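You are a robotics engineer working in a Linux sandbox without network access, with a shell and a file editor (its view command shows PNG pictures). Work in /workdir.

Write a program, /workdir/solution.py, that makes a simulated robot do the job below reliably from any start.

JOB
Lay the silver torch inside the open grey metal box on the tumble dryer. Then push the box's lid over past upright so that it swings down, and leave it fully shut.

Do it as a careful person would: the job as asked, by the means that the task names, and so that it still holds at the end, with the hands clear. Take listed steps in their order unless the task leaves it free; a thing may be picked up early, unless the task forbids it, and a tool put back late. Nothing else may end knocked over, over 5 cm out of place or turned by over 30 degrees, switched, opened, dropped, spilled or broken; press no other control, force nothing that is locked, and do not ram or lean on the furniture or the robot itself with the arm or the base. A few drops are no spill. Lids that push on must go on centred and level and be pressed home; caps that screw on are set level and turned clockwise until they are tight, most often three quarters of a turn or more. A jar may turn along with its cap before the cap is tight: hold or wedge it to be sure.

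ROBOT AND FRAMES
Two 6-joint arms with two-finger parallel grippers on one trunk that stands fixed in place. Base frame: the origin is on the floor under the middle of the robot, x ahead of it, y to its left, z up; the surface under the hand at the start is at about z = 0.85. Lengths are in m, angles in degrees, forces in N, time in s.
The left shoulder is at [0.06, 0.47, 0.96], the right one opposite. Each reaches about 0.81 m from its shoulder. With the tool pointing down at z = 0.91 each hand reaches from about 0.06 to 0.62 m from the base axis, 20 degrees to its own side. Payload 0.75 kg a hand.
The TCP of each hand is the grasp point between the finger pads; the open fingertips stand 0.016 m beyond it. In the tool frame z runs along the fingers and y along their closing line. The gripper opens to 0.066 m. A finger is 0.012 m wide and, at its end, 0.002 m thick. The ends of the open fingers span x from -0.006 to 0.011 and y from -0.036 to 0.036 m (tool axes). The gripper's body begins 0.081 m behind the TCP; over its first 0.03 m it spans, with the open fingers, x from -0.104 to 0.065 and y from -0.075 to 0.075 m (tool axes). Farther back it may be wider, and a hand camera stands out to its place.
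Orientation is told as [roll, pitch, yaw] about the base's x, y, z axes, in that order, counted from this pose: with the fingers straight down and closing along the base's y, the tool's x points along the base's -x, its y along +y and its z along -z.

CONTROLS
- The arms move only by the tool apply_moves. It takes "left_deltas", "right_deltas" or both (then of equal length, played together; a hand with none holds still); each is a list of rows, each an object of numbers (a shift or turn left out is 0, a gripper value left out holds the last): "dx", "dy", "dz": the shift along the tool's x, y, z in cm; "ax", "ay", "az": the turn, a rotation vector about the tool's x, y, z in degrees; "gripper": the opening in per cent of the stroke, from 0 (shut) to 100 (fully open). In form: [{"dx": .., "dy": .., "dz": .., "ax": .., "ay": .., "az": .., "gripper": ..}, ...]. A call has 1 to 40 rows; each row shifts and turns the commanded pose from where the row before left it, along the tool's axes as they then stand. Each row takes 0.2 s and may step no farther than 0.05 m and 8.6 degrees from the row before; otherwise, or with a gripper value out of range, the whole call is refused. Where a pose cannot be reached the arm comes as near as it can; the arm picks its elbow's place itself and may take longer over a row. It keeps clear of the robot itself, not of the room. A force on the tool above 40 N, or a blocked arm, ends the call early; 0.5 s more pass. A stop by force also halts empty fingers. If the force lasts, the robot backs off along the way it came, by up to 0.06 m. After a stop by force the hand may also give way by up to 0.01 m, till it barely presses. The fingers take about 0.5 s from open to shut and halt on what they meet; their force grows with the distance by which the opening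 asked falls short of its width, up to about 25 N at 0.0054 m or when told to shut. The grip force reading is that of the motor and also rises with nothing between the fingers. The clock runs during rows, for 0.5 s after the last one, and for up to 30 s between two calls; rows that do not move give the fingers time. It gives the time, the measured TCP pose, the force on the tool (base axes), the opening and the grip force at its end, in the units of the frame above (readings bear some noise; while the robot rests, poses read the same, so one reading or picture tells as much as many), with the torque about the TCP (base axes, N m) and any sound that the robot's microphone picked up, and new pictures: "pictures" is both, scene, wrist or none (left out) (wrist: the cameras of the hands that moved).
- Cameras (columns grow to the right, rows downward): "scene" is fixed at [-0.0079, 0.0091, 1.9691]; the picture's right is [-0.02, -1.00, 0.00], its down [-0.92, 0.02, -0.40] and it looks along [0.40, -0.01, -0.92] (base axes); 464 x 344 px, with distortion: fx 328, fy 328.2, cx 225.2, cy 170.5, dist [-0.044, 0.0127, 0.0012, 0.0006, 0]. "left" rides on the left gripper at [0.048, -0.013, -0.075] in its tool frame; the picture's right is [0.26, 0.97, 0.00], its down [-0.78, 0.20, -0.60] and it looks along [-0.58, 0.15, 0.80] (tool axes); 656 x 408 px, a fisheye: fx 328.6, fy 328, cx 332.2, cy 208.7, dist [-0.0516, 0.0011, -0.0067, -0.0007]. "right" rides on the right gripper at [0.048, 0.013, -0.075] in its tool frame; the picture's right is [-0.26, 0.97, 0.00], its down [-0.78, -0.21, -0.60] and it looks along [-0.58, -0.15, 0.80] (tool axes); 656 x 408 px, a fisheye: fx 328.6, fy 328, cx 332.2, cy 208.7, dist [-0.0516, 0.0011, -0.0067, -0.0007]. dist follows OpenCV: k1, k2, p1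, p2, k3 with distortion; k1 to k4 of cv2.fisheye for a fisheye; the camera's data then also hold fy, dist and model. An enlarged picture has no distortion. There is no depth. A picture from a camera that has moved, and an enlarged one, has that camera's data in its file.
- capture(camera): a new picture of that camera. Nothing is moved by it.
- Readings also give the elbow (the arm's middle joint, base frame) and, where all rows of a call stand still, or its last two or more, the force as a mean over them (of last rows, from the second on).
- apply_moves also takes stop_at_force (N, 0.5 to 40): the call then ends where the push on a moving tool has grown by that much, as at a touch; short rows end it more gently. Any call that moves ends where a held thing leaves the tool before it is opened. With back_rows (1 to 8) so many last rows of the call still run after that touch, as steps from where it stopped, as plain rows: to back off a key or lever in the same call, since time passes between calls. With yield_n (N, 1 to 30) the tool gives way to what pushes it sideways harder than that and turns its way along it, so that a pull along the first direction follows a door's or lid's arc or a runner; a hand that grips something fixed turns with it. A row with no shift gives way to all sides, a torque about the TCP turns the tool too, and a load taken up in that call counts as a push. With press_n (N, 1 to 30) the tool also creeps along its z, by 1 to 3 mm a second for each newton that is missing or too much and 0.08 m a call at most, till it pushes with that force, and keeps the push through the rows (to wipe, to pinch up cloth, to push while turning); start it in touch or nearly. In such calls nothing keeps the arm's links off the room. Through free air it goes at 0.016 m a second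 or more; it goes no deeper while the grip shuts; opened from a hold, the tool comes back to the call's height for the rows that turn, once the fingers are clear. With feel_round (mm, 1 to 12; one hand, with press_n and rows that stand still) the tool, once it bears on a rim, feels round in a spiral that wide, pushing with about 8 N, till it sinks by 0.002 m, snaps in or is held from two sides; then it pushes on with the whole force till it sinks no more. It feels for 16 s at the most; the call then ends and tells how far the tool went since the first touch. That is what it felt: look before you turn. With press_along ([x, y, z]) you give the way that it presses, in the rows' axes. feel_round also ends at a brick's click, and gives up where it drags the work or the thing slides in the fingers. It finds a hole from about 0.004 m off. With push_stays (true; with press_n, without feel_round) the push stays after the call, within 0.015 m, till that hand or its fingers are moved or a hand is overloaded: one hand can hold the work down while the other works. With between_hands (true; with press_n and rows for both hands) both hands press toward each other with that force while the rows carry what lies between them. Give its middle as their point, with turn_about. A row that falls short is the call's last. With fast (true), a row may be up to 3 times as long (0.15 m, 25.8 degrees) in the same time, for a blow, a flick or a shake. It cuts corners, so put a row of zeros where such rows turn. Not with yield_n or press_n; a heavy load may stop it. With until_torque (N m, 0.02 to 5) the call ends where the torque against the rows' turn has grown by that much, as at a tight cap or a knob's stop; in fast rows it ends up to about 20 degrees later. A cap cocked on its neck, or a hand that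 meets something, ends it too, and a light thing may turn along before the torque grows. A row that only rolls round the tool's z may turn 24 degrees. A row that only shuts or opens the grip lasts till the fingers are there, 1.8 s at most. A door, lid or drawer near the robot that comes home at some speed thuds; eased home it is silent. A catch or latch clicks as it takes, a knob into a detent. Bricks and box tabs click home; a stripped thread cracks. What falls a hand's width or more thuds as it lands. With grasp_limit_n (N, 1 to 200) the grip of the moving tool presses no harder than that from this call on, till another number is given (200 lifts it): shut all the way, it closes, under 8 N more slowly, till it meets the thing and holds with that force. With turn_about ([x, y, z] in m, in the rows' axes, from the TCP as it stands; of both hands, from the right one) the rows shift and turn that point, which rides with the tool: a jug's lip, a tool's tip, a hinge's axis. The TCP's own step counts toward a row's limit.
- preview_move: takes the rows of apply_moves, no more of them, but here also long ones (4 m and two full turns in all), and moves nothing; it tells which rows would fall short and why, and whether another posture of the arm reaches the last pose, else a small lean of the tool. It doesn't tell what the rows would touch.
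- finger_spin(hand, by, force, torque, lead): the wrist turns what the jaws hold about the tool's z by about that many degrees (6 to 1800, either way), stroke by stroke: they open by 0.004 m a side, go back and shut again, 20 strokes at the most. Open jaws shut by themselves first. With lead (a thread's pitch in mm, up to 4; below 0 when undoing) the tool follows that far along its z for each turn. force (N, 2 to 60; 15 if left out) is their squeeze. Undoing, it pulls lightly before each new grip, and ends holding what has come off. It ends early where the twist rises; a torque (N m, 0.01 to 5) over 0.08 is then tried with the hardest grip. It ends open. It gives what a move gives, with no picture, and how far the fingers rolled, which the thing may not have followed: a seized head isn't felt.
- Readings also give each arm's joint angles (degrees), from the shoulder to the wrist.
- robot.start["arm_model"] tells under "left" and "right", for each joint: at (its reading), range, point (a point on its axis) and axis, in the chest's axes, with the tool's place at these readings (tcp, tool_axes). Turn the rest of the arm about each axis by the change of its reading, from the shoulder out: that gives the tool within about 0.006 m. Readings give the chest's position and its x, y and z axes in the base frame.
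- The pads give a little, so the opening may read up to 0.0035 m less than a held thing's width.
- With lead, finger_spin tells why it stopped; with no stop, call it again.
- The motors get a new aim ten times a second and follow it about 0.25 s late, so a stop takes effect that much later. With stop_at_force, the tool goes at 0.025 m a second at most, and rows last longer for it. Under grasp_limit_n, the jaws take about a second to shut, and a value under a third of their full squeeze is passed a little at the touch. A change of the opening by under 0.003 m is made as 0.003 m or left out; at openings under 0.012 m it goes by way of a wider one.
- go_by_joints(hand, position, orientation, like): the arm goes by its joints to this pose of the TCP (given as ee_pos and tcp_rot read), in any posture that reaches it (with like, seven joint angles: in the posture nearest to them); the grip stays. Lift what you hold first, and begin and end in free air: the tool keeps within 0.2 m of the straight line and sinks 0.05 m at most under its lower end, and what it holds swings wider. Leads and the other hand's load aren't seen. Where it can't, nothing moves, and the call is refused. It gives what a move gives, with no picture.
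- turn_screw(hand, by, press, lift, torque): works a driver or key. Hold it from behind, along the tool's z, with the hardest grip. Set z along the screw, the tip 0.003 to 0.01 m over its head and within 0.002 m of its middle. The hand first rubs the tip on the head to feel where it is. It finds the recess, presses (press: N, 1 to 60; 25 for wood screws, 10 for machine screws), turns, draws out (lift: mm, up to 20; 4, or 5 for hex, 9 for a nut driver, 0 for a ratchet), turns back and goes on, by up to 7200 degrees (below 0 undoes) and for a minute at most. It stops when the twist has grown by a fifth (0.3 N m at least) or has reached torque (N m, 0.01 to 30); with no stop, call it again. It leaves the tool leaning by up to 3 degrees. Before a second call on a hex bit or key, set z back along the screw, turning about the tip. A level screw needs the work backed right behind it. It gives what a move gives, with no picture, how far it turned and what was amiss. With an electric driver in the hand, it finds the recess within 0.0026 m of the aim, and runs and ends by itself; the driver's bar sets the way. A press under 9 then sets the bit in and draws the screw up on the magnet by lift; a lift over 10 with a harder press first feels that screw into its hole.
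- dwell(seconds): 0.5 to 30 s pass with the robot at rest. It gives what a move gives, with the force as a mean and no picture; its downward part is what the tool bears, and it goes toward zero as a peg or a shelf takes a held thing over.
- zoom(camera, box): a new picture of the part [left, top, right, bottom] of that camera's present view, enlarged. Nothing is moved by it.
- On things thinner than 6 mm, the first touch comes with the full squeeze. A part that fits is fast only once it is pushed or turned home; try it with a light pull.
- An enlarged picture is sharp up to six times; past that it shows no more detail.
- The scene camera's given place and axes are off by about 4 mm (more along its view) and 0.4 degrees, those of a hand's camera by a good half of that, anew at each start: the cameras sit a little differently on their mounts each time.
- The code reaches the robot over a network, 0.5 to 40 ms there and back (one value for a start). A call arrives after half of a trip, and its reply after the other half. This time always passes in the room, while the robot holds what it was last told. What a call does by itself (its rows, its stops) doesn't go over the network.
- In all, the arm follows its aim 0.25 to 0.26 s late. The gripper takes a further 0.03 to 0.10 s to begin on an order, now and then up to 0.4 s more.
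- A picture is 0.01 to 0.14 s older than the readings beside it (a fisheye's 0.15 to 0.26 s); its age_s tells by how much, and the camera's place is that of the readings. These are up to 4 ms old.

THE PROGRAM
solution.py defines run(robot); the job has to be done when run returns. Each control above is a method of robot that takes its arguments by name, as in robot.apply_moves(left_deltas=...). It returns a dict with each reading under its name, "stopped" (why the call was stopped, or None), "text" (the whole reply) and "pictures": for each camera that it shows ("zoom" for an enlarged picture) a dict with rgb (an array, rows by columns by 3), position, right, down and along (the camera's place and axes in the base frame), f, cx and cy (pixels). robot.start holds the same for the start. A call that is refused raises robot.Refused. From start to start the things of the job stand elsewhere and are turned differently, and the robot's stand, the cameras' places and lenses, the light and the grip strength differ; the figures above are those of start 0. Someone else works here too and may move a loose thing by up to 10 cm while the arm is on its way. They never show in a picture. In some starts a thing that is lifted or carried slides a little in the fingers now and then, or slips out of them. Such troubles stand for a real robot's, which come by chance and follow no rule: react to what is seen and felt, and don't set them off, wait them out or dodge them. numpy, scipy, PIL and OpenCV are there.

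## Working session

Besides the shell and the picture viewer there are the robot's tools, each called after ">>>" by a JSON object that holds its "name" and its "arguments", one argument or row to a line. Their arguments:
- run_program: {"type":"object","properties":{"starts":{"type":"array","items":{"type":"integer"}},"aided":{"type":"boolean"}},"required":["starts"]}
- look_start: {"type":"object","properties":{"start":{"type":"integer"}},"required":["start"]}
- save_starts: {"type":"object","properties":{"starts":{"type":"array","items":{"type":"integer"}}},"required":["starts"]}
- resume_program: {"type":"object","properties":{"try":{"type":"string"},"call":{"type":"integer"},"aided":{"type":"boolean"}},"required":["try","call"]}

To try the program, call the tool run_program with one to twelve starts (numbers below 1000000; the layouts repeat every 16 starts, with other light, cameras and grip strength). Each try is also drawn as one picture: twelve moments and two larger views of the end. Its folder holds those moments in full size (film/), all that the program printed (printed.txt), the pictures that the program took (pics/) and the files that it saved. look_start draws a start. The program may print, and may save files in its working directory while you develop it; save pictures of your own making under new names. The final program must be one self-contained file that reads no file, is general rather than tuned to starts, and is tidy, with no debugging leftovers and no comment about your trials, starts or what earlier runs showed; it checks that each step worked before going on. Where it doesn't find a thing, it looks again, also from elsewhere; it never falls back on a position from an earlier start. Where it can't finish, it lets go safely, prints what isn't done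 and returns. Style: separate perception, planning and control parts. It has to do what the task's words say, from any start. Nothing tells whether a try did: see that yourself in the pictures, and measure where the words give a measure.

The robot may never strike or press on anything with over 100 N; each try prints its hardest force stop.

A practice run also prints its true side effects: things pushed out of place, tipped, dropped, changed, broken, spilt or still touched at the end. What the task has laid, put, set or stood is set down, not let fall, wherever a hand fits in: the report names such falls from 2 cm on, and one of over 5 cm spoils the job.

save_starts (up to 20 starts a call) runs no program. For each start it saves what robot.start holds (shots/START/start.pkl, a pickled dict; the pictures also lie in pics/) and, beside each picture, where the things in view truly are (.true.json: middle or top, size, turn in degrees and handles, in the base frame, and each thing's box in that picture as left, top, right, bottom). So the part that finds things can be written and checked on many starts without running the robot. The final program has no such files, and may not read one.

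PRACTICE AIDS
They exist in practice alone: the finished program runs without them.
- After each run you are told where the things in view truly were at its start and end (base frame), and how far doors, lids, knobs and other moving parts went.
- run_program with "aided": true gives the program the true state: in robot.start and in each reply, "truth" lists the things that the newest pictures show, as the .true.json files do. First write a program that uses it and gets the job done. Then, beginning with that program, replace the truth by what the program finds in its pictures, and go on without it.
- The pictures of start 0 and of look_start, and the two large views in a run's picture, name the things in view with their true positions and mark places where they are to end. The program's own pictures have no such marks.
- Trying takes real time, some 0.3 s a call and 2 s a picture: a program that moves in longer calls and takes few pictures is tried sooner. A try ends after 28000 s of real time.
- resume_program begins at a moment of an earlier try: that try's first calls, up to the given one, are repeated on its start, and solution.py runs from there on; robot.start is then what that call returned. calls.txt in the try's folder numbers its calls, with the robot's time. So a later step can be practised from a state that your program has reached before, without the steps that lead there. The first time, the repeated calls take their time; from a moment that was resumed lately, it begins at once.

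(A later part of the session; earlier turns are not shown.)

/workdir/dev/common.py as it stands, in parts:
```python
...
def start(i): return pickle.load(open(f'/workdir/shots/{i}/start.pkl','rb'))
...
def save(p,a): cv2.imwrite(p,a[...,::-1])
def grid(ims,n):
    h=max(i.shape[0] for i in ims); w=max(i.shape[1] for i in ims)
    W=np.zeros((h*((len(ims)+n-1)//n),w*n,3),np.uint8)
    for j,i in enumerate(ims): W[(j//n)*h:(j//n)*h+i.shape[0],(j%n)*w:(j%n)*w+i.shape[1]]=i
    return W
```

View /tmp/a.png

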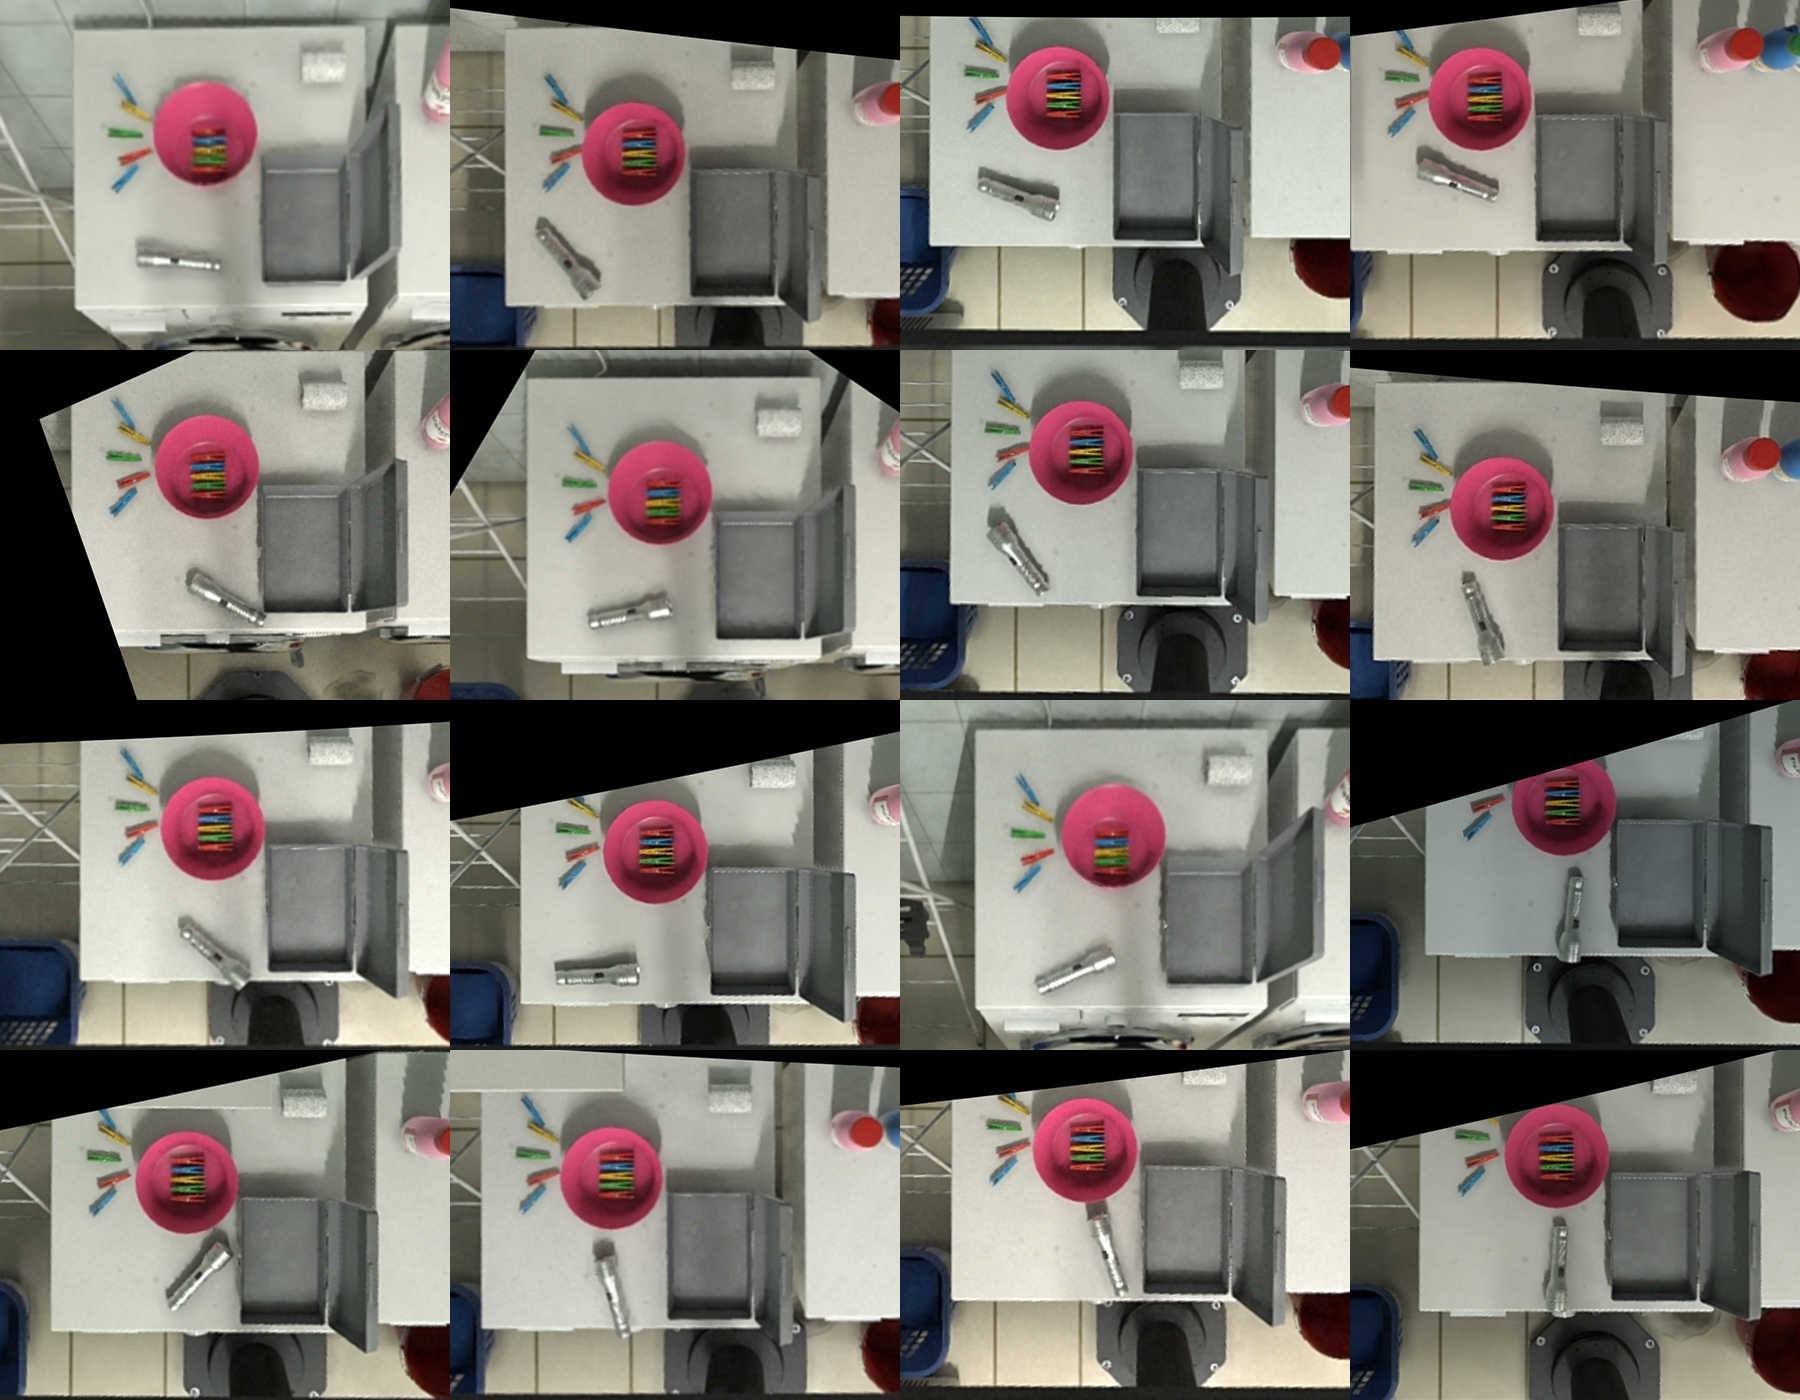

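```bash
cd /workdir; cat > dev/lib0.py <<'E'
import numpy as np, pickle, time
from scipy.spatial.transform import Rotation as Rot
R0=np.diag([-1.,1,-1])
def rpy(r,p,y): return Rot.from_euler('xyz',[r,p,y],degrees=True).as_matrix()@R0
def pose(rep,h): return np.array(rep[h+'_ee_pos']),rpy(*rep[h+'_tcp_rot'])
def project(cam, P):
    d=np.asarray(P,float)-cam['position']
    z=d@cam['along']
    return np.stack([cam['cx']+cam['f']*(d@cam['right'])/z,cam['cy']+cam['f']*(d@cam['down'])/z],-1)
LOG=[]
class Arm:
    def __init__(s,robot,h):
        s.r=robot;s.h=h;s.p,s.R=pose(robot.start,h)
    def go(s,p,R,grip=None,step=0.03,astep=7,hold=0,tag='',**kw):
        p=np.array(p,float)
        rv=Rot.from_matrix(s.R.T@R).as_rotvec()
        n=int(max(1,np.ceil(np.linalg.norm(p-s.p)/step),np.ceil(np.degrees(np.linalg.norm(rv))/astep)))
        rows=[];d=(p-s.p)/n;dR=Rot.from_rotvec(rv/n).as_matrix();Rc=s.R
        for i in range(n):
            t=Rc.T@d*100;a=np.degrees(rv/n)
            row=dict(dx=t[0],dy=t[1],dz=t[2],ax=a[0],ay=a[1],az=a[2])
            if grip is not None: row['gripper']=grip
            rows.append({k:float(v) for k,v in row.items()});Rc=Rc@dR
        rows+=[{'dx':0.}]*hold
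        for i in range(0,len(rows),40):
            rep=s.r.apply_moves(**{s.h+'_deltas':rows[i:i+40]},**kw)
        s.p,s.R=p,R
        q,Q=pose(rep,s.h)
        print(tag,'t',rep['time'],'err mm',np.round((q-p)*1000,1),'deg',np.round(np.degrees(Rot.from_matrix(Q@R.T).as_rotvec()),1),'F',rep[s.h+'_force'],'j',rep[s.h+'_joint angles'],'w',rep[s.h+'_grip_width'],rep['stopped'])
        LOG.append((tag,p,R,rep))
        return rep
def zoom(robot,c,half,tag=''):
    cam=robot.start['pictures']['scene']
    u=project(cam,c); r=cam['f']*half/np.linalg.norm(np.array(c)-cam['position'])
    rep=robot.zoom(camera='scene',box=[int(max(0,u[0]-r)),int(max(0,u[1]-r)),int(min(464,u[0]+r)),int(min(344,u[1]+r))])
    LOG.append((tag,None,None,rep)); return rep
def dump(): pickle.dump(LOG,open('log.pkl','wb'))
E
cat dev/lib0.py > solution.py; cat >> solution.py <<'E'
def run(robot):
    import os; print(os.getcwd())
    T={t['name']:t for t in robot.start['truth']}
    LOG.append(('start',None,None,robot.start))
    rep=zoom(robot,np.array(T['cash box']['top'])+[0,-0.03,0.05],0.19,'box')
    print(rep.keys(),rep['text'],{k:(v if k!='rgb' else v.shape) for k,v in rep['pictures']['zoom'].items()})
    zoom(robot,T['torch']['centre'],0.11,'torch')
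    R=Arm(robot,'right');L=Arm(robot,'left')
    H=rpy(0,-90+1e-3,0)
    rep=R.go([0.53,-0.42,1.08],H,tag='h');print(rep['text'])
    for a,g in [(0,100),(0,50),(45,50),(90,50),(135,50),(170,50),(90,100),(0,0),(-45,50),(-90,50)]:
        R.go([0.53,-0.42,1.08],H@Rot.from_euler('z',a,degrees=True).as_matrix(),grip=g,hold=3,tag=f'roll{a}_{g}')
        zoom(robot,[0.43,-0.42,1.08],0.17,f'z_roll{a}_{g}')
    dump()
E
```

```text
(no output)
```

>>> {"name": "run_program", "arguments": {
  "starts": [7],
  "aided": true
}}

```text
start 7: the program ran to its end; ended at 25 s after 23 calls; force stops 0; side effects: none; picture: runs/002_start7/film.png
truly, at the start (base frame, m): torch middle [0.371, 0.283, 0.872], turned -160.0 degrees; cash box top [0.445, 0.041, 0.854], turned 180.0 degrees; cash box lid middle [0.445, -0.089, 0.984], turned to 105.0 degrees (shut 0.0, open 105.0); washing machine program dial middle [0.296, -0.445, 0.776], turned to -0.0 degrees (shut 0.0, open 315.0); clothes peg middle [0.548, 0.398, 0.855], turned -45.0 degrees; tumble dryer water tank middle [0.358, 0.398, 0.768], slid to 0.0 (shut 0.0, open 0.2); peg jaw middle [0.555, 0.4, 0.855], turned to -0.0 degrees (shut 0.0, open 14.0); clothes peg middle [0.592, 0.379, 0.855], turned -70.0 degrees; peg jaw middle [0.6, 0.378, 0.855], turned to -0.0 degrees (shut 0.0, open 14.0); washing machine soap drawer middle [0.387, -0.264, 0.77], slid to 0.0 (shut 0.0, open 0.2); starch bottle middle [0.69, -0.424, 0.97], turned -77.0 degrees
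truly, at the end (base frame, m): torch middle [0.371, 0.283, 0.872], turned -160.0 degrees; cash box top [0.445, 0.041, 0.854], turned 180.0 degrees; cash box lid middle [0.445, -0.089, 0.984], turned to 105.0 degrees (shut 0.0, open 105.0); starch bottle middle [0.69, -0.424, 0.97], turned -77.0 degrees; washing powder box middle [0.689, -0.549, 0.945], turned -91.0 degrees; laundry liquid bottle middle [0.693, -0.332, 0.97], turned -91.0 degrees; softener bottle middle [0.691, -0.237, 0.97], turned -109.0 degrees; washing machine program dial middle [0.296, -0.445, 0.776], turned to -0.0 degrees (shut 0.0, open 315.0); washing machine soap drawer middle [0.387, -0.264, 0.77], slid to 0.0 (shut 0.0, open 0.2); clothes peg middle [0.548, 0.398, 0.855], turned -45.0 degrees; tumble dryer water tank middle [0.358, 0.398, 0.768], slid to 0.0 (shut 0.0, open 0.2); peg jaw middle [0.555, 0.4, 0.855], turned to -0.0 degrees (shut 0.0, open 14.0); clothes peg middle [0.592, 0.379, 0.855], turned -70.0 degrees; peg jaw middle [0.6, 0.378, 0.855], turned to -0.0 degrees (shut 0.0, open 14.0)
truly, parts that move: cash box lid turns from 0 (shut) to 105 (open) degrees: 105 at the start, 105 to 105 on the way, 105 at the end; washing machine program dial turns from 0 (shut) to 315 (open) degrees: -0 at the start, -0 to -0 on the way, -0 at the end; tumble dryer water tank slides from 0 (shut) to 200 (open) mm: 0 at the start, 0 to 0 on the way, 0 at the end; peg jaw turns from 0 (shut) to 14 (open) degrees: -0 at the start, -0 to -0 on the way, -0 at the end; peg jaw turns from 0 (shut) to 14 (open) degrees: -0 at the start, -0 to -0 on the way, -0 at the end; washing machine soap drawer slides from 0 (shut) to 200 (open) mm: 0 at the start, 0 to 0 on the way, 0 at the end
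48, 464, 3)}
h t 3.0 err mm [-50.9 -13.5  22.4] deg [ 0.4 19.  -0.3] F [0.9, 0.9, 2.7] j [9.2, -21.0, 0.0, 129.3, -83.9, 8.9, 87.3] w 0.0659 None
time: 3.0
left_ee_pos: [0.3003, 0.4696, 1.1579]
left_tcp_rot: [0.0, 0.4, 0.1]
left_force: [-0.6, -0.6, -0.9]
left_ft_torque: [0.04, -0.22, 0.02]
left_grip_width: 0.0659
left_finger_force: 0.2
left_joint angles: [0.1, -19.3, 0.0, 90.8, 0.0, 108.9, 0.1]
left_elbow: [0.0171, 0.4701, 1.2631]
right_ee_pos: [0.4791, -0.4335, 1.1024]
right_tcp_rot: [1.2, -71.0, -1.5]
right_force: [0.9, 0.9, 2.7]
right_ft_torque: [-0.09, 0.02, -0.42]
right_grip_width: 0.0659
right_finger_force: 0.0
right_joint angles: [9.2, -21.0, 0.0, 129.3, -83.9, 8.9, 87.3]
right_elbow: [0.009, -0.478, 1.2608]
right hand out of reach, approached as far as the arm can: row 11 (row 11: the arm can't take that pose from this posture; short by 0.015 m and 6.0 degrees)
right joints allow a turn about the tool's z of: [90.0, -270.0]
chest position: [0.0001, 0.0, 0.96]
chest axes: [[1.0, 0.0, 0.0], [0.0, 1.0, 0.0], [0.0, 0.0, 1.0]]
roll0_100 t 4.3 err mm [-50.9 -13.3  21.9] deg [ 0.2 19.  -0.2] F [0.4, 0.8, 3.0] j [9.2, -20.9, 0.0, 129.3, -84.4, 8.9, 87.5] w 0.0659 None
roll0_50 t 5.9 err mm [-51.5 -12.   20.8] deg [ 0.3 19.2 -0.2] F [-1.8, -3.5, -0.5] j [9.5, -20.9, 0.0, 129.4, -83.5, 9.2, 86.8] w 0.033 None
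roll45_50 t 8.4 err mm [-50.  -11.2  20. ] deg [-0.1 18.9 -0.2] F [0.5, -0.5, 3.5] j [9.6, -20.5, 0.0, 129.4, -88.3, 9.2, 136.3] w 0.033 None
roll90_50 t 11.0 err mm [-50.8 -10.7  16.1] deg [ 0.1 20.   0.1] F [-4.2, 1.2, -2.0] j [9.5, -20.5, 0.0, 129.4, -81.6, 8.8, 174.8] w 0.033 None
roll135_50 t 11.7 err mm [-51.1 -10.5  14.7] deg [-41.7  19.4   7.7] F [-7.4, -0.9, -3.0] j [9.5, -20.5, 0.0, 129.4, -78.8, 8.8, 174.8] w 0.033 None
roll170_50 t 12.6 err mm [-51.3 -10.2  14.5] deg [-67.4  18.4  13. ] F [-5.8, -0.2, -3.8] j [9.3, -20.5, 0.0, 128.9, -69.5, 8.8, 174.3] w 0.033 None
roll90_100 t 16.2 err mm [-50.7 -12.3  16.3] deg [-67.1  18.3  12.6] F [-4.1, -0.4, -0.8] j [9.0, -20.5, 0.0, 128.7, -70.6, 8.7, 95.7] w 0.0659 None
roll0_0 t 19.9 err mm [-50.6 -12.1  16.7] deg [-67.5  18.2  12.8] F [-0.3, 2.6, -1.4] j [9.0, -20.5, 0.0, 128.7, -70.4, 8.7, 5.1] w 0.0 None
roll-45_50 t 22.5 err mm [-50.2 -12.3  17.8] deg [-67.5  18.1  12.3] F [-0.5, -3.3, -0.1] j [9.2, -20.5, 0.0, 128.6, -72.7, 9.1, -37.6] w 0.033 None
roll-90_50 t 25.1 err mm [-50.4 -11.9  17.1] deg [-67.3  18.3  12.5] F [-2.9, 0.6, -1.8] j [9.2, -20.5, 0.0, 128.6, -70.9, 8.9, -84.3] w 0.033 None
```

```bash
cd /workdir; ls -R runs/002_start7 | head -70; head -c 2500 runs/002_start7/printed.txt; cat runs/002_start7/calls.txt | head -5 | cut -c1-300
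```

```text
runs/002_start7:
calls.txt
film
film.png
log.pkl
pics
printed.txt
solution.py

runs/002_start7/film:
00_0s.png
01_0s.png
02_6s.png
03_6s.png
04_11s.png
05_11s.png
06_16s.png
07_16s.png
08_22s.png
09_22s.png
10_25s.png
11_25s.png

runs/002_start7/pics:
000_left.json
000_left.png
000_right.json
000_right.png
000_scene.json
000_scene.png
001_zoom.json
001_zoom.png
002_zoom.json
002_zoom.png
005_zoom.json
005_zoom.png
008_zoom.json
008_zoom.png
010_zoom.json
010_zoom.png
013_zoom.json
013_zoom.png
015_zoom.json
015_zoom.png
017_zoom.json
017_zoom.png
020_zoom.json
020_zoom.png
022_zoom.json
022_zoom.png
025_zoom.json
025_zoom.png
027_zoom.json
027_zoom.png
/workdir/runs/002_start7
dict_keys(['stopped', 'text', '2.99 times; it has an f, cx and cy of its own', 'truth', 'pictures']) 2.99 times; it has an f, cx and cy of its own {'position': array([ 0.6131, -0.027 ,  1.9941]), 'right': array([0.0735, 0.9973, 0.    ]), 'down': array([ 0.9536, -0.0703, -0.2928]), 'along': array([-0.292 ,  0.0215, -0.9562]), 'f': 1008.6, 'cx': 208.5, 'cy': 31.4, 'age_s': 0.082, 'rgb': (348, 464, 3)}
h t 3.0 err mm [-50.9 -13.5  22.4] deg [ 0.4 19.  -0.3] F [0.9, 0.9, 2.7] j [9.2, -21.0, 0.0, 129.3, -83.9, 8.9, 87.3] w 0.0659 None
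time: 3.0
left_ee_pos: [0.3003, 0.4696, 1.1579]
left_tcp_rot: [0.0, 0.4, 0.1]
left_force: [-0.6, -0.6, -0.9]
left_ft_torque: [0.04, -0.22, 0.02]
left_grip_width: 0.0659
left_finger_force: 0.2
left_joint angles: [0.1, -19.3, 0.0, 90.8, 0.0, 108.9, 0.1]
left_elbow: [0.0171, 0.4701, 1.2631]
right_ee_pos: [0.4791, -0.4335, 1.1024]
right_tcp_rot: [1.2, -71.0, -1.5]
right_force: [0.9, 0.9, 2.7]
right_ft_torque: [-0.09, 0.02, -0.42]
right_grip_width: 0.0659
right_finger_force: 0.0
right_joint angles: [9.2, -21.0, 0.0, 129.3, -83.9, 8.9, 87.3]
right_elbow: [0.009, -0.478, 1.2608]
right hand out of reach, approached as far as the arm can: row 11 (row 11: the arm can't take that pose from this posture; short by 0.015 m and 6.0 degrees)
right joints allow a turn about the tool's z of: [90.0, -270.0]
chest position: [0.0001, 0.0, 0.96]
chest axes: [[1.0, 0.0, 0.0], [0.0, 1.0, 0.0], [0.0, 0.0, 1.0]]
roll0_100 t 4.3 err mm [-50.9 -13.3  21.9] deg [ 0.2 19.  -0.2] F [0.4, 0.8, 3.0] j [9.2, -20.9, 0.0, 129.3, -84.4, 8.9, 87.5] w 0.0659 None
roll0_50 t 5.9 err mm [-51.5 -12.   20.8] deg [ 0.3 19.2 -0.2] F [-1.8, -3.5, -0.5] j [9.5, -20.9, 0.0, 129.4, -83.5, 9.2, 86.8] w 0.033 None
roll45_50 t 8.4 err mm [-50.  -11.2  20. ] deg [-0.1 18.9 -0.2] F [0.5, -0.5, 3.5] j [9.6, -20.5, 0.0, 129.4, -88.3, 9.2, 136.3] w 0.033 None
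roll90_50 t 11.0 err mm [-50.8 -10.7  16.1] deg [ 0.1 20.   0.1] F [-4.2, 1.2, -2.0] j [9.5, -20.5, 0.0, 129.4, -81.6, 8.8, 174.8] w 0.033 None
roll135_50 t 11.7 err mm [-51.1 -10.5  14.7] deg [-41.7  19.4   7.7] F [-7.4, -0.9, -3.0] j [9.5, -20.5, 0.0, 129.4, -78.8, 8.8, 174.8] w 0.033 None
roll170_50 t 12.6 err mm [-51.3 -10.2  14.5] deg [-67.4  18.4  13. ] F [-5.8, -0.2, -3.8] j [9.3, -20.5, 0.0, 128.9, -69.5, 8.8, 174.3] w 0.033 None
roll90_100 t 16.2 err mm [-50.7 -12.3  16.3] deg [-67.1  18.3  12.6] F [-4.1, -0.4, -0.8] j [9.0, -20.5, 0.0, 128.7, -70.6, 8.7, 95.7] w 0.0659 None
roll0_0 t 19.9 err mm [1 0.1 s zoom
2 0.1 s zoom
3 3.0 s apply_moves
4 4.3 s apply_moves
5 4.4 s zoom
```

```bash
cd /workdir/dev; python -c "
from common import *
import glob
f=sorted(glob.glob('../runs/002_start7/pics/*zoom.png'))
save('/tmp/a.png',grid([cv2.imread(x)[...,::-1] for x in f],4))
"
```

```text
(no output)
```

View /tmp/a.png

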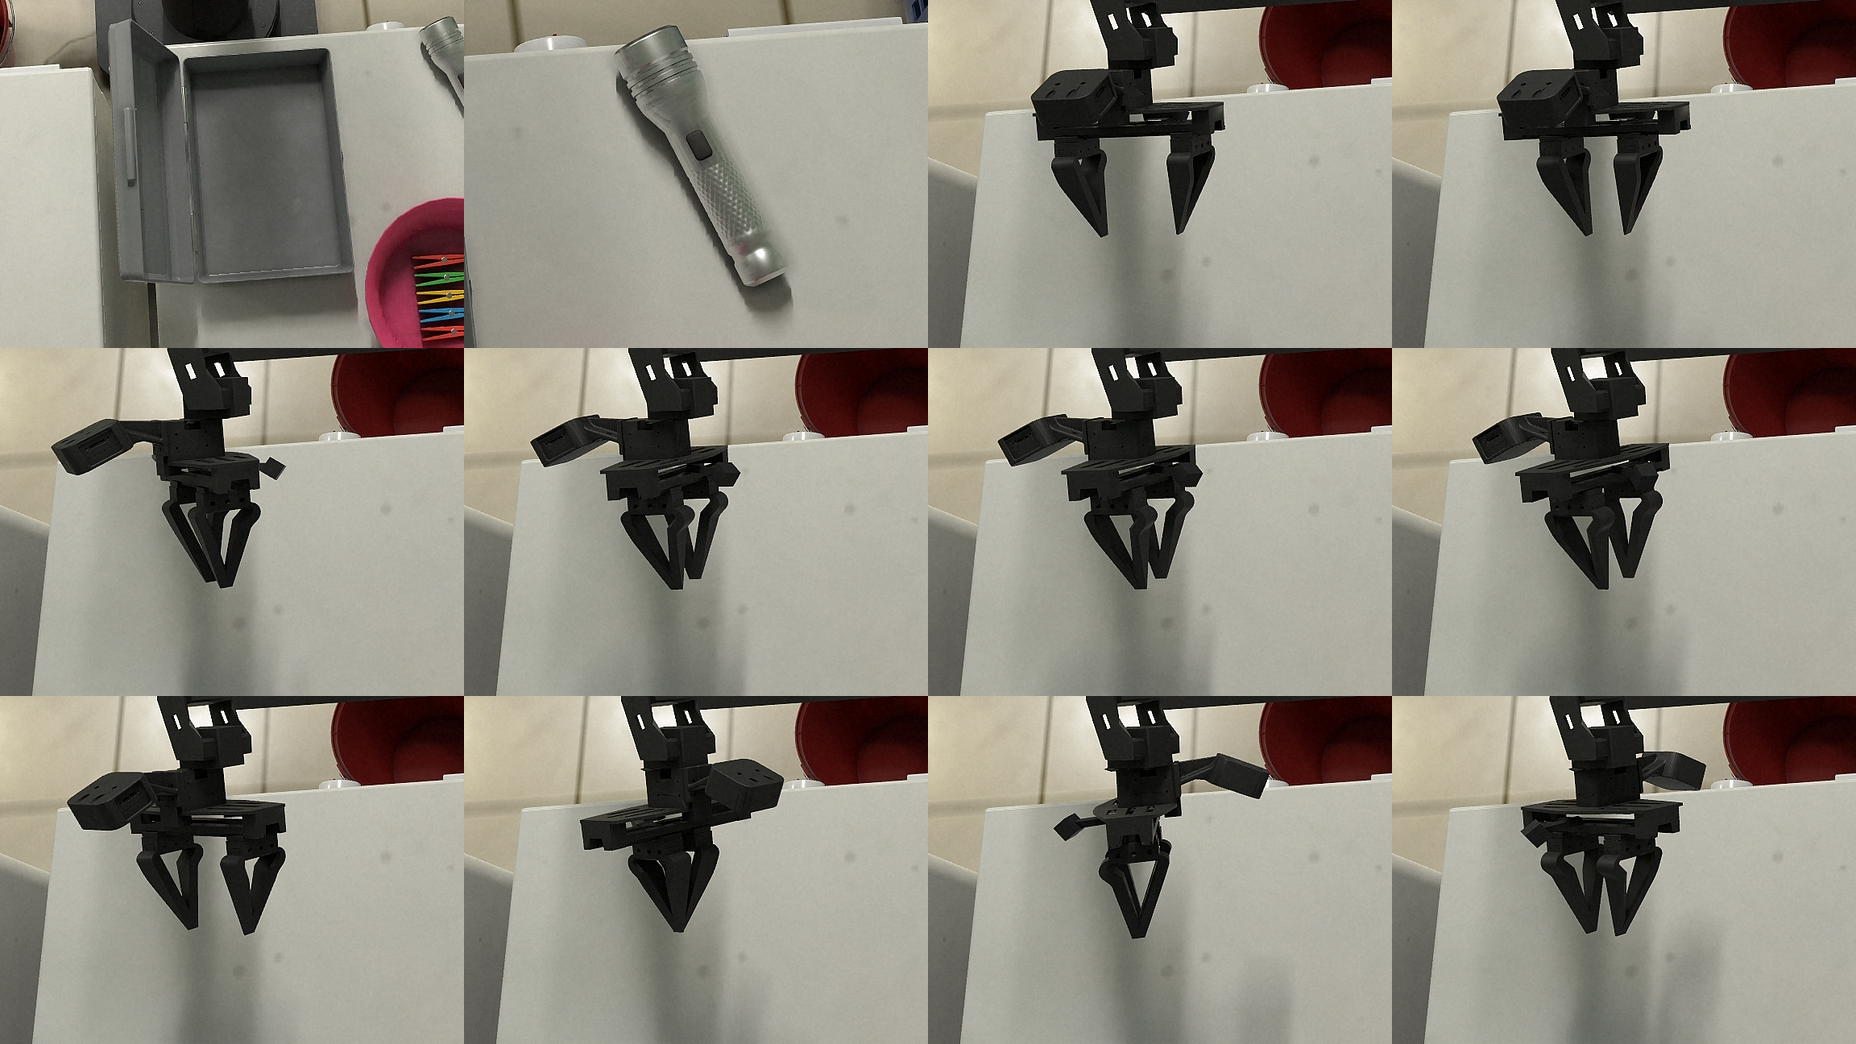

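```bash
cd /workdir/dev; cat > g.py <<'E'
from common import *
from lib0 import pose
L=pickle.load(open('../runs/002_start7/log.pkl','rb'))
ims=[]
for i,(tag,p,R,rep) in enumerate(L):
    if not tag.startswith('z_'): continue
    cam=rep['pictures']['zoom']; p,R=pose(L[i-1][3],'right')
    v=R.T@(cam['position']-p); print(tag,v/np.linalg.norm(v), L[i-1][3]['right_grip_width'])
    if tag in('z_roll-45_50','z_roll45_50'): ax=0
    elif tag in ('z_roll0_100','z_roll-90_50'): ax=1
    else: continue
    a=np.arange(-0.13,0.13,0.0005); z=np.arange(-0.26,0.04,0.0005)
    Z,A=np.meshgrid(z,a,indexing='ij'); P=np.zeros(Z.shape+(3,)); P[...,ax]=A; P[...,2]=Z
    uv=project(cam,P@R.T+p).astype(np.float32)
    im=cv2.remap(cam['rgb'],uv[...,0],uv[...,1],cv2.INTER_CUBIC)
    im=(255*(im/255.)**0.6).astype(np.uint8)
    for t in range(-12,13,2):
        c=int((t/100+0.13)/0.0005); cv2.line(im,(c,0),(c,600),(255,0,0) if t==0 else (0,120,255),1); cv2.putText(im,str(t),(c+2,12),0,0.4,(255,255,0))
    for t in range(-26,4,2):
        c=int((t/100+0.26)/0.0005); cv2.line(im,(0,c),(520,c),(255,0,0) if t==0 else (0,120,255),1); cv2.putText(im,str(t),(2,c-2),0,0.4,(255,255,0))
    ims.append(im)
save('/tmp/a.png',grid(ims,2))
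E
python g.py
```

```text
z_roll0_100 [-0.8952547   0.41319221 -0.16670698] 0.0659
z_roll0_50 [-0.89471425  0.41327064 -0.16939243] 0.033
z_roll45_50 [-0.34747117  0.92269146 -0.16704568] 0.033
z_roll90_50 [ 0.40762767  0.89491615 -0.181562  ] 0.033
z_roll135_50 [ 0.44956366  0.87346072 -0.18697293] 0.033
z_roll170_50 [ 0.57842507  0.79099185 -0.19938989] 0.033
z_roll90_100 [-0.67293862  0.71348024 -0.1951911 ] 0.0659
z_roll0_0 [-0.70929717 -0.67743746 -0.19487435] 0.0
z_roll-45_50 [-0.02258444 -0.98097247 -0.1928288 ] 0.033
z_roll-90_50 [ 0.67579605 -0.71052724 -0.1960886 ] 0.033
```

View /tmp/a.png

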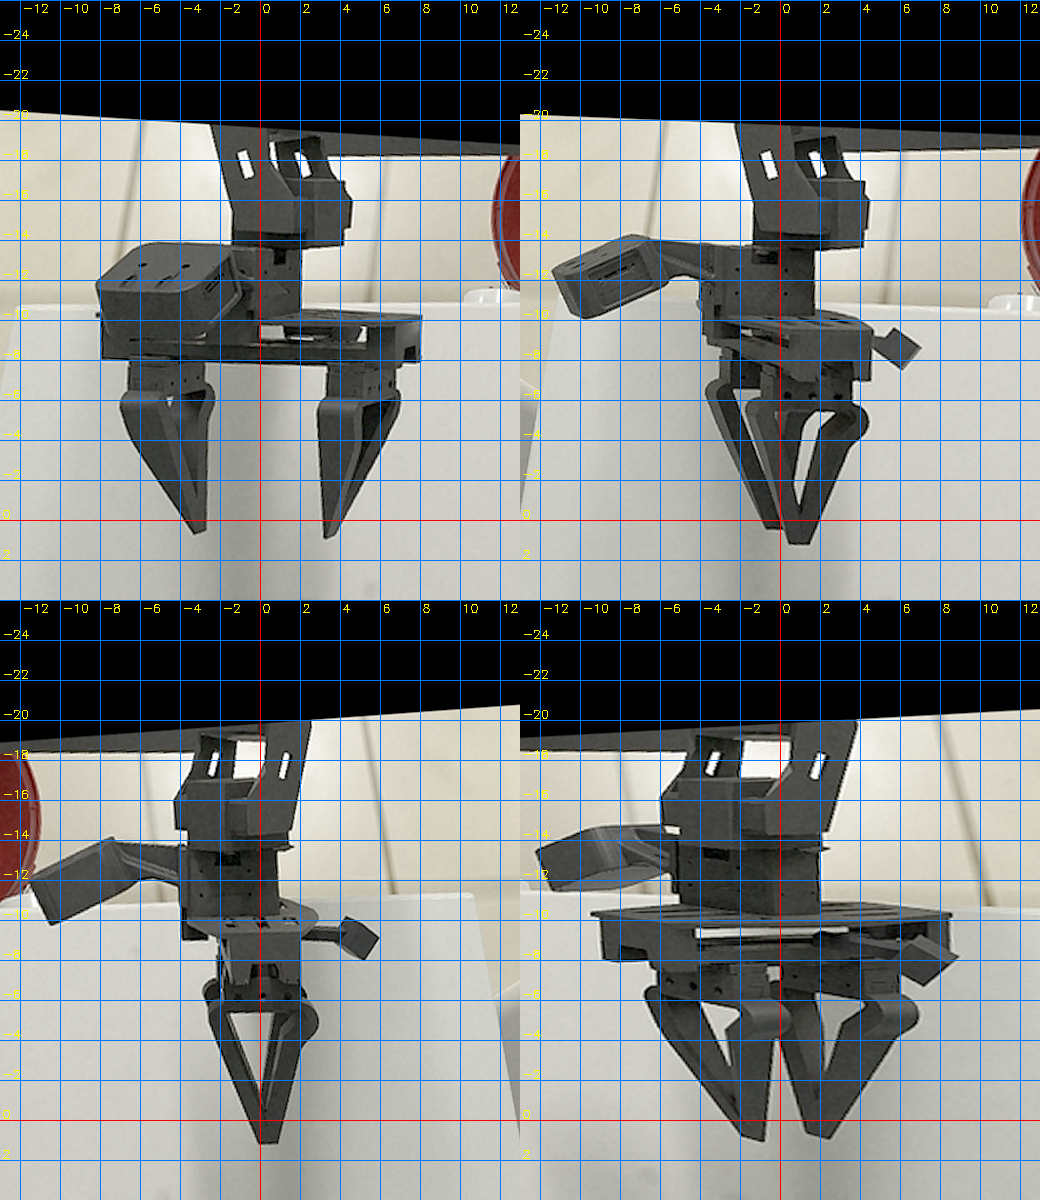

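```bash
cd /workdir; cat dev/lib0.py > solution.py; cat >> solution.py <<'E'
def run(robot):
    T={t['name']:t for t in robot.start['truth']}
    LOG.append(('start',None,None,robot.start))
    b=np.array(T['cash box']['top']); t=np.array(T['torch']['centre'])
    zoom(robot,b+[0,-0.04,0.06],0.17,'box')
    zoom(robot,t,0.11,'torch')
    R=Arm(robot,'right');L=Arm(robot,'left')
    ty=(T['torch']['yaw']+45+90)%180-90-45
    L.go([t[0],t[1],1.05],rpy(0,-25,ty),hold=2,tag='t1',pictures='wrist')
    L.go([t[0],t[1],0.96],rpy(0,-25,ty),hold=2,tag='t2',pictures='wrist')
    L.go([t[0],t[1],0.96],rpy(0,-25,ty),hold=2,tag='t2b')
    L.go([t[0],t[1],0.92],rpy(0,-25,ty),hold=2,tag='t3',pictures='wrist')
    L.go([t[0],t[1],1.05],rpy(0,-25,ty),hold=2,tag='t4')
    L.go([b[0]-0.08,b[1]+0.12,1.03],rpy(0,-25,-60),hold=2,tag='b1',pictures='wrist')
    L.go([b[0]-0.1,b[1]+0.03,1.0],rpy(0,-30,-25),hold=2,tag='b2',pictures='wrist')
    L.go([b[0]-0.03,b[1]+0.02,0.97],rpy(0,-40,-25),hold=2,tag='b3',pictures='wrist')
    L.go([b[0]-0.1,b[1]+0.2,1.05],rpy(0,-25,-60),hold=2,tag='b4',pictures='wrist')
    L.go([0.3,0.47,1.15],rpy(0,0,0),hold=2,tag='home')
    R.go([b[0]-0.08,b[1]-0.3,1.1],rpy(0,-20,60),hold=2,tag='r1',pictures='wrist')
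    R.go([b[0]-0.22,b[1]-0.15,1.05],rpy(0,-20,20),hold=2,tag='r2',pictures='wrist')
    dump()
E
```

```text
(no output)
```

>>> {"name": "run_program", "arguments": {
  "starts": [11,0],
  "aided": true
}}

```text
start 11: the program ran to its end; ended at 27 s after 14 calls; force stops 0; side effects: none; picture: runs/003_start11/film.png
truly, at the start (base frame, m): torch middle [0.469, 0.108, 0.872], turned 174.0 degrees; cash box top [0.545, -0.059, 0.854], turned 180.0 degrees; cash box lid middle [0.545, -0.189, 0.984], turned to 105.0 degrees (shut 0.0, open 105.0); washing machine program dial middle [0.396, -0.545, 0.776], turned to -0.0 degrees (shut 0.0, open 315.0); pink towel middle [0.488, 0.845, 1.173], its own corners [[0.508, 0.708, 1.055], [0.5, 0.962, 1.061], [0.483, 0.972, 1.056], [0.476, 0.723, 1.061]], 14% lying open; washing machine soap drawer middle [0.487, -0.364, 0.77], slid to 0.0 (shut 0.0, open 0.2)
truly, at the end (base frame, m): torch middle [0.469, 0.108, 0.872], turned 174.0 degrees; cash box top [0.545, -0.059, 0.854], turned 180.0 degrees; cash box lid middle [0.545, -0.189, 0.984], turned to 105.0 degrees (shut 0.0, open 105.0); tumble dryer start button middle [0.384, -0.145, 0.76], slid to -0.0 (shut 0.0, open 0.002); cash box middle [0.545, -0.059, 0.876], turned 180.0 degrees; tumble dryer power button middle [0.384, -0.04, 0.76], slid to -0.0 (shut 0.0, open 0.002); washing machine soap drawer middle [0.487, -0.364, 0.77], slid to 0.0 (shut 0.0, open 0.2); tumble dryer program dial middle [0.376, 0.115, 0.776], turned to -0.0 degrees (shut 0.0, open 315.0); washing machine program dial middle [0.396, -0.545, 0.776], turned to -0.0 degrees (shut 0.0, open 315.0); tumble dryer water tank middle [0.458, 0.298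, 0.768], slid to 0.0 (shut 0.0, open 0.2)
truly, parts that move: cash box lid turns from 0 (shut) to 105 (open) degrees: 105 at the start, 105 to 105 on the way, 105 at the end; washing machine program dial turns from 0 (shut) to 315 (open) degrees: -0 at the start, -0 to -0 on the way, -0 at the end; washing machine soap drawer slides from 0 (shut) to 200 (open) mm: 0 at the start, 0 to 0 on the way, 0 at the end; peg jaw turns from 0 (shut) to 14 (open) degrees: -0 at the start, -0 to -0 on the way, -0 at the end; peg jaw turns from 0 (shut) to 14 (open) degrees: -0 at the start, -0 to -0 on the way, -0 at the end; tumble dryer program dial turns from 0 (shut) to 315 (open) degrees: -0 at the start, -0 to -0 on the way, -0 at the end; peg jaw turns from 0 (shut) to 14 (open) degrees: -0 at the start, -0 to -0 on the way, -0 at the end; peg jaw turns from 0 (shut) to 14 (open) degrees: -0 at the start, -0 to -0 on the way, -0 at the end
t1 t 3.8 err mm [-0.3  3.9 -4. ] deg [1.  0.5 0.1] F [-13.7, 16.6, -7.7] j [47.2, 25.1, 0.0, 60.8, -16.9, 76.4, 42.5] w 0.066 None
t2 t 5.5 err mm [2.5 0.3 3.4] deg [ 0.3 -0.1  0.2] F [3.4, -4.1, 6.3] j [47.3, 26.6, 0.0, 74.3, -18.9, 61.3, 47.9] w 0.066 None
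t2b t 6.7 err mm [2.4 0.3 2.9] deg [ 0.3 -0.1  0.2] F [3.2, -3.2, 6.4] j [47.3, 26.7, 0.0, 74.4, -18.9, 61.3, 47.9] w 0.066 None
t3 t 8.0 err mm [ 2.8 -0.2  2.7] deg [ 0.4 -0.1  0.1] F [3.3, -4.3, 6.2] j [47.3, 28.9, 0.0, 78.7, -20.3, 55.1, 50.3] w 0.066 None
t4 t 9.9 err mm [  1.9  -0.5 -21.7] deg [2.3 1.5 0.3] F [-2.5, 4.3, -10.0] j [47.5, 27.4, 0.0, 60.2, -17.2, 76.5, 43.0] w 0.066 None
b1 t 12.4 err mm [-2.1  1.7 -3.9] deg [ 0.8  0.2 -0.1] F [-19.5, 15.9, -9.3] j [43.0, 28.2, 0.0, 59.5, 7.2, 69.2, -18.4] w 0.066 None
b2 t 14.6 err mm [ 1.3  2.3 -4.9] deg [1.  0.1 0.1] F [-17.6, 27.7, -8.7] j [57.1, 42.4, 0.0, 42.4, -16.8, 70.8, 34.0] w 0.066 None
b3 t 16.1 err mm [-1.6  1.4 -6.8] deg [1.3 0.7 0.2] F [-20.7, 26.6, -3.8] j [53.4, 50.5, 0.0, 36.8, -21.1, 59.6, 33.6] w 0.066 None
b4 t 18.4 err mm [  3.9  -3.4 -13. ] deg [1.1 1.1 0. ] F [15.9, -13.3, 3.7] j [36.9, 15.6, 0.0, 76.9, 10.1, 66.2, -25.3] w 0.066 None
home t 22.0 err mm [ 0.4 -0.6 -5. ] deg [-0.1  1.2 -0.1] F [0.6, -0.7, -9.7] j [0.0, -19.5, 0.0, 93.6, 0.1, 107.1, -0.1] w 0.066 None
r1 t 24.7 err mm [-3.3 -1.9 -0.7] deg [-0.3  0.4 -0.6] F [-14.4, -3.1, -6.7] j [7.9, 2.6, 0.0, 81.5, 15.4, 83.7, -51.6] w 0.066 None
r2 t 27.2 err mm [ 2.6  1.9 -1.9] deg [-0.7  0.2 -0. ] F [6.9, 6.1, 4.0] j [49.9, -7.9, 0.0, 103.4, -10.9, 68.0, 32.4] w 0.066 None

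start 0: the program ran to its end; ended at 27 s after 14 calls; force stops 0; side effects: none; picture: runs/003_start0/film.png
truly, at the start (base frame, m): torch middle [0.375, 0.19, 0.872], turned 84.0 degrees; cash box top [0.445, -0.059, 0.854], turned 180.0 degrees; cash box lid middle [0.445, -0.189, 0.984], turned to 105.0 degrees (shut 0.0, open 105.0); pink towel middle [0.388, 0.845, 1.173], its own corners [[0.408, 0.708, 1.055], [0.4, 0.962, 1.061], [0.383, 0.972, 1.056], [0.376, 0.723, 1.061]], 14% lying open; washing machine program dial middle [0.296, -0.545, 0.776], turned to -0.0 degrees (shut 0.0, open 315.0); washing machine soap drawer middle [0.387, -0.364, 0.77], slid to 0.0 (shut 0.0, open 0.2); tumble dryer water tank middle [0.358, 0.298, 0.768], slid to 0.0 (shut 0.0, open 0.2); clothes peg middle [0.548, 0.298, 0.855], turned -45.0 degrees; peg jaw middle [0.555, 0.3, 0.855], turned to -0.0 degrees (shut 0.0, open 14.0); laundry liquid bottle middle [0.693, -0.432, 0.97], turned -91.0 degrees; starch bottle middle [0.69, -0.524, 0.97], turned -77.0 degrees
truly, at the end (base frame, m): torch middle [0.375, 0.19, 0.872], turned 84.0 degrees; cash box top [0.445, -0.059, 0.854], turned 180.0 degrees; cash box lid middle [0.445, -0.189, 0.984], turned to 105.0 degrees (shut 0.0, open 105.0); tumble dryer start button middle [0.284, -0.145, 0.76], slid to -0.0 (shut 0.0, open 0.002); cash box middle [0.445, -0.059, 0.876], turned 180.0 degrees; tumble dryer power button middle [0.284, -0.04, 0.76], slid to -0.0 (shut 0.0, open 0.002); washing machine soap drawer middle [0.387, -0.364, 0.77], slid to 0.0 (shut 0.0, open 0.2); pink towel middle [0.388, 0.845, 1.173], its own corners [[0.408, 0.708, 1.055], [0.4, 0.962, 1.061], [0.383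, 0.972, 1.056], [0.376, 0.723, 1.061]], 14% lying open; tumble dryer water tank middle [0.358, 0.298, 0.768], slid to 0.0 (shut 0.0, open 0.2); clothes peg middle [0.548, 0.298, 0.855], turned -45.0 degrees; peg jaw middle [0.555, 0.3, 0.855], turned to -0.0 degrees (shut 0.0, open 14.0); tumble dryer program dial middle [0.276, 0.115, 0.776], turned to -0.0 degrees (shut 0.0, open 315.0); washing machine program dial middle [0.296, -0.545, 0.776], turned to -0.0 degrees (shut 0.0, open 315.0)
truly, parts that move: cash box lid turns from 0 (shut) to 105 (open) degrees: 105 at the start, 105 to 105 on the way, 105 at the end; washing machine program dial turns from 0 (shut) to 315 (open) degrees: -0 at the start, -0 to -0 on the way, -0 at the end; washing machine soap drawer slides from 0 (shut) to 200 (open) mm: 0 at the start, 0 to 0 on the way, 0 at the end; tumble dryer water tank slides from 0 (shut) to 200 (open) mm: 0 at the start, 0 to 0 on the way, 0 at the end; peg jaw turns from 0 (shut) to 14 (open) degrees: -0 at the start, -0 to -0 on the way, -0 at the end; peg jaw turns from 0 (shut) to 14 (open) degrees: -0 at the start, -0 to -0 on the way, -0 at the end; peg jaw turns from 0 (shut) to 14 (open) degrees: -0 at the start, -0 to -0 on the way, -0 at the end; peg jaw turns from 0 (shut) to 14 (open) degrees: -0 at the start, -0 to -0 on the way, -0 at the end
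t1 t 4.1 err mm [-2.5  3.8 -3.4] deg [0.8 0.3 0.3] F [-12.5, 8.8, -5.0] j [31.2, 3.4, 0.0, 91.8, 22.6, 75.3, -68.4] w 0.066 None
t2 t 5.8 err mm [2.8 1.1 2.4] deg [ 0.5 -0.5  0.1] F [2.5, -0.2, 7.5] j [31.2, 7.6, 0.0, 102.9, 25.1, 60.6, -75.6] w 0.066 None
t2b t 7.0 err mm [2.5 1.1 2. ] deg [ 0.5 -0.5  0.1] F [3.1, -0.4, 6.7] j [31.2, 7.6, 0.0, 103.0, 25.1, 60.6, -75.6] w 0.066 None
t3 t 8.3 err mm [0.5 1.9 3.3] deg [ 0.5 -0.4 -0.2] F [2.1, -1.9, 6.8] j [31.2, 10.3, 0.0, 107.4, 27.2, 54.4, -79.7] w 0.066 None
t4 t 10.3 err mm [ -0.6  -0.3 -15.3] deg [1.7 1.6 0.1] F [-0.5, 1.2, -10.2] j [31.6, 5.4, 0.0, 91.4, 22.6, 75.3, -68.2] w 0.066 None
b1 t 12.4 err mm [-0.6  1.5 -2.9] deg [ 0.7 -0.1  0. ] F [-10.4, 15.2, -7.1] j [52.1, 13.5, 0.0, 82.0, 3.3, 60.4, -9.1] w 0.066 None
b2 t 14.6 err mm [-1.2  3.5 -4.8] deg [ 1.1 -0.2 -0.1] F [-8.3, 21.8, -6.9] j [67.1, 28.8, 0.0, 66.0, -22.3, 64.6, 47.7] w 0.066 None
b3 t 16.2 err mm [-3.2  0.1 -1.2] deg [ 0.6 -0.2 -0.2] F [-3.5, 5.3, 3.2] j [62.7, 34.1, 0.0, 66.0, -30.8, 50.9, 50.8] w 0.066 None
b4 t 18.5 err mm [  2.2  -3.8 -10.8] deg [ 1.3  0.5 -0.1] F [10.4, -13.8, 1.9] j [46.9, 0.8, 0.0, 96.2, 5.8, 60.1, -15.2] w 0.066 None
home t 21.9 err mm [-1.  -1.4 -4.6] deg [-0.3  0.8 -0.1] F [-3.0, -0.6, -10.8] j [0.1, -20.0, 0.0, 94.0, 0.3, 106.8, 0.0] w 0.066 None
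r1 t 24.6 err mm [-0.6 -1.3  4.1] deg [-0.4 -0.4 -0.2] F [1.1, 0.0, 7.2] j [10.9, -16.0, 0.0, 100.8, 14.7, 81.7, -49.5] w 0.066 None
r2 t 27.2 err mm [-0.8 -3.2 -0.7] deg [-0.3 -0.4  0. ] F [-2.0, -8.9, -6.0] j [67.3, -19.4, 0.0, 114.3, -15.8, 72.0, 50.4] w 0.066 None
```

```bash
cd /workdir/dev; python -c "
from common import *
L=pickle.load(open('../runs/003_start11/log.pkl','rb'))
ims=[]
for tag,p,R,rep in L[1:]:
    for c,q in rep.get('pictures',{}).items():
        im=q['rgb'].copy(); cv2.putText(im,tag,(5,15),0,0.6,(255,255,0)); ims.append(im)
save('/tmp/a.png',grid(ims[2:],3))
print([t for t in L[-1][3]['truth'] if 'cash' in t['name']])
"
```

```text
[{'name': 'cash box', 'top': [0.545, -0.059, 0.854], 'size': [0.229, 0.147], 'yaw': 180.0}, {'name': 'cash box lid', 'centre': [0.545, -0.189, 0.984], 'handles': [[0.545, -0.195, 1.07]], 'moves': 'turns', 'axis': [1.0, 0.0, 0.0], 'pivot': [0.545, -0.145, 0.904], 'now': 105.0, 'shut_open': [0.0, 105.0]}, {'name': 'cash box', 'centre': [0.545, -0.059, 0.876], 'size': [0.25, 0.168, 0.053], 'yaw': 180.0, 'tilt': 0, 'foot_top_z': [0.85, 0.903]}]
```

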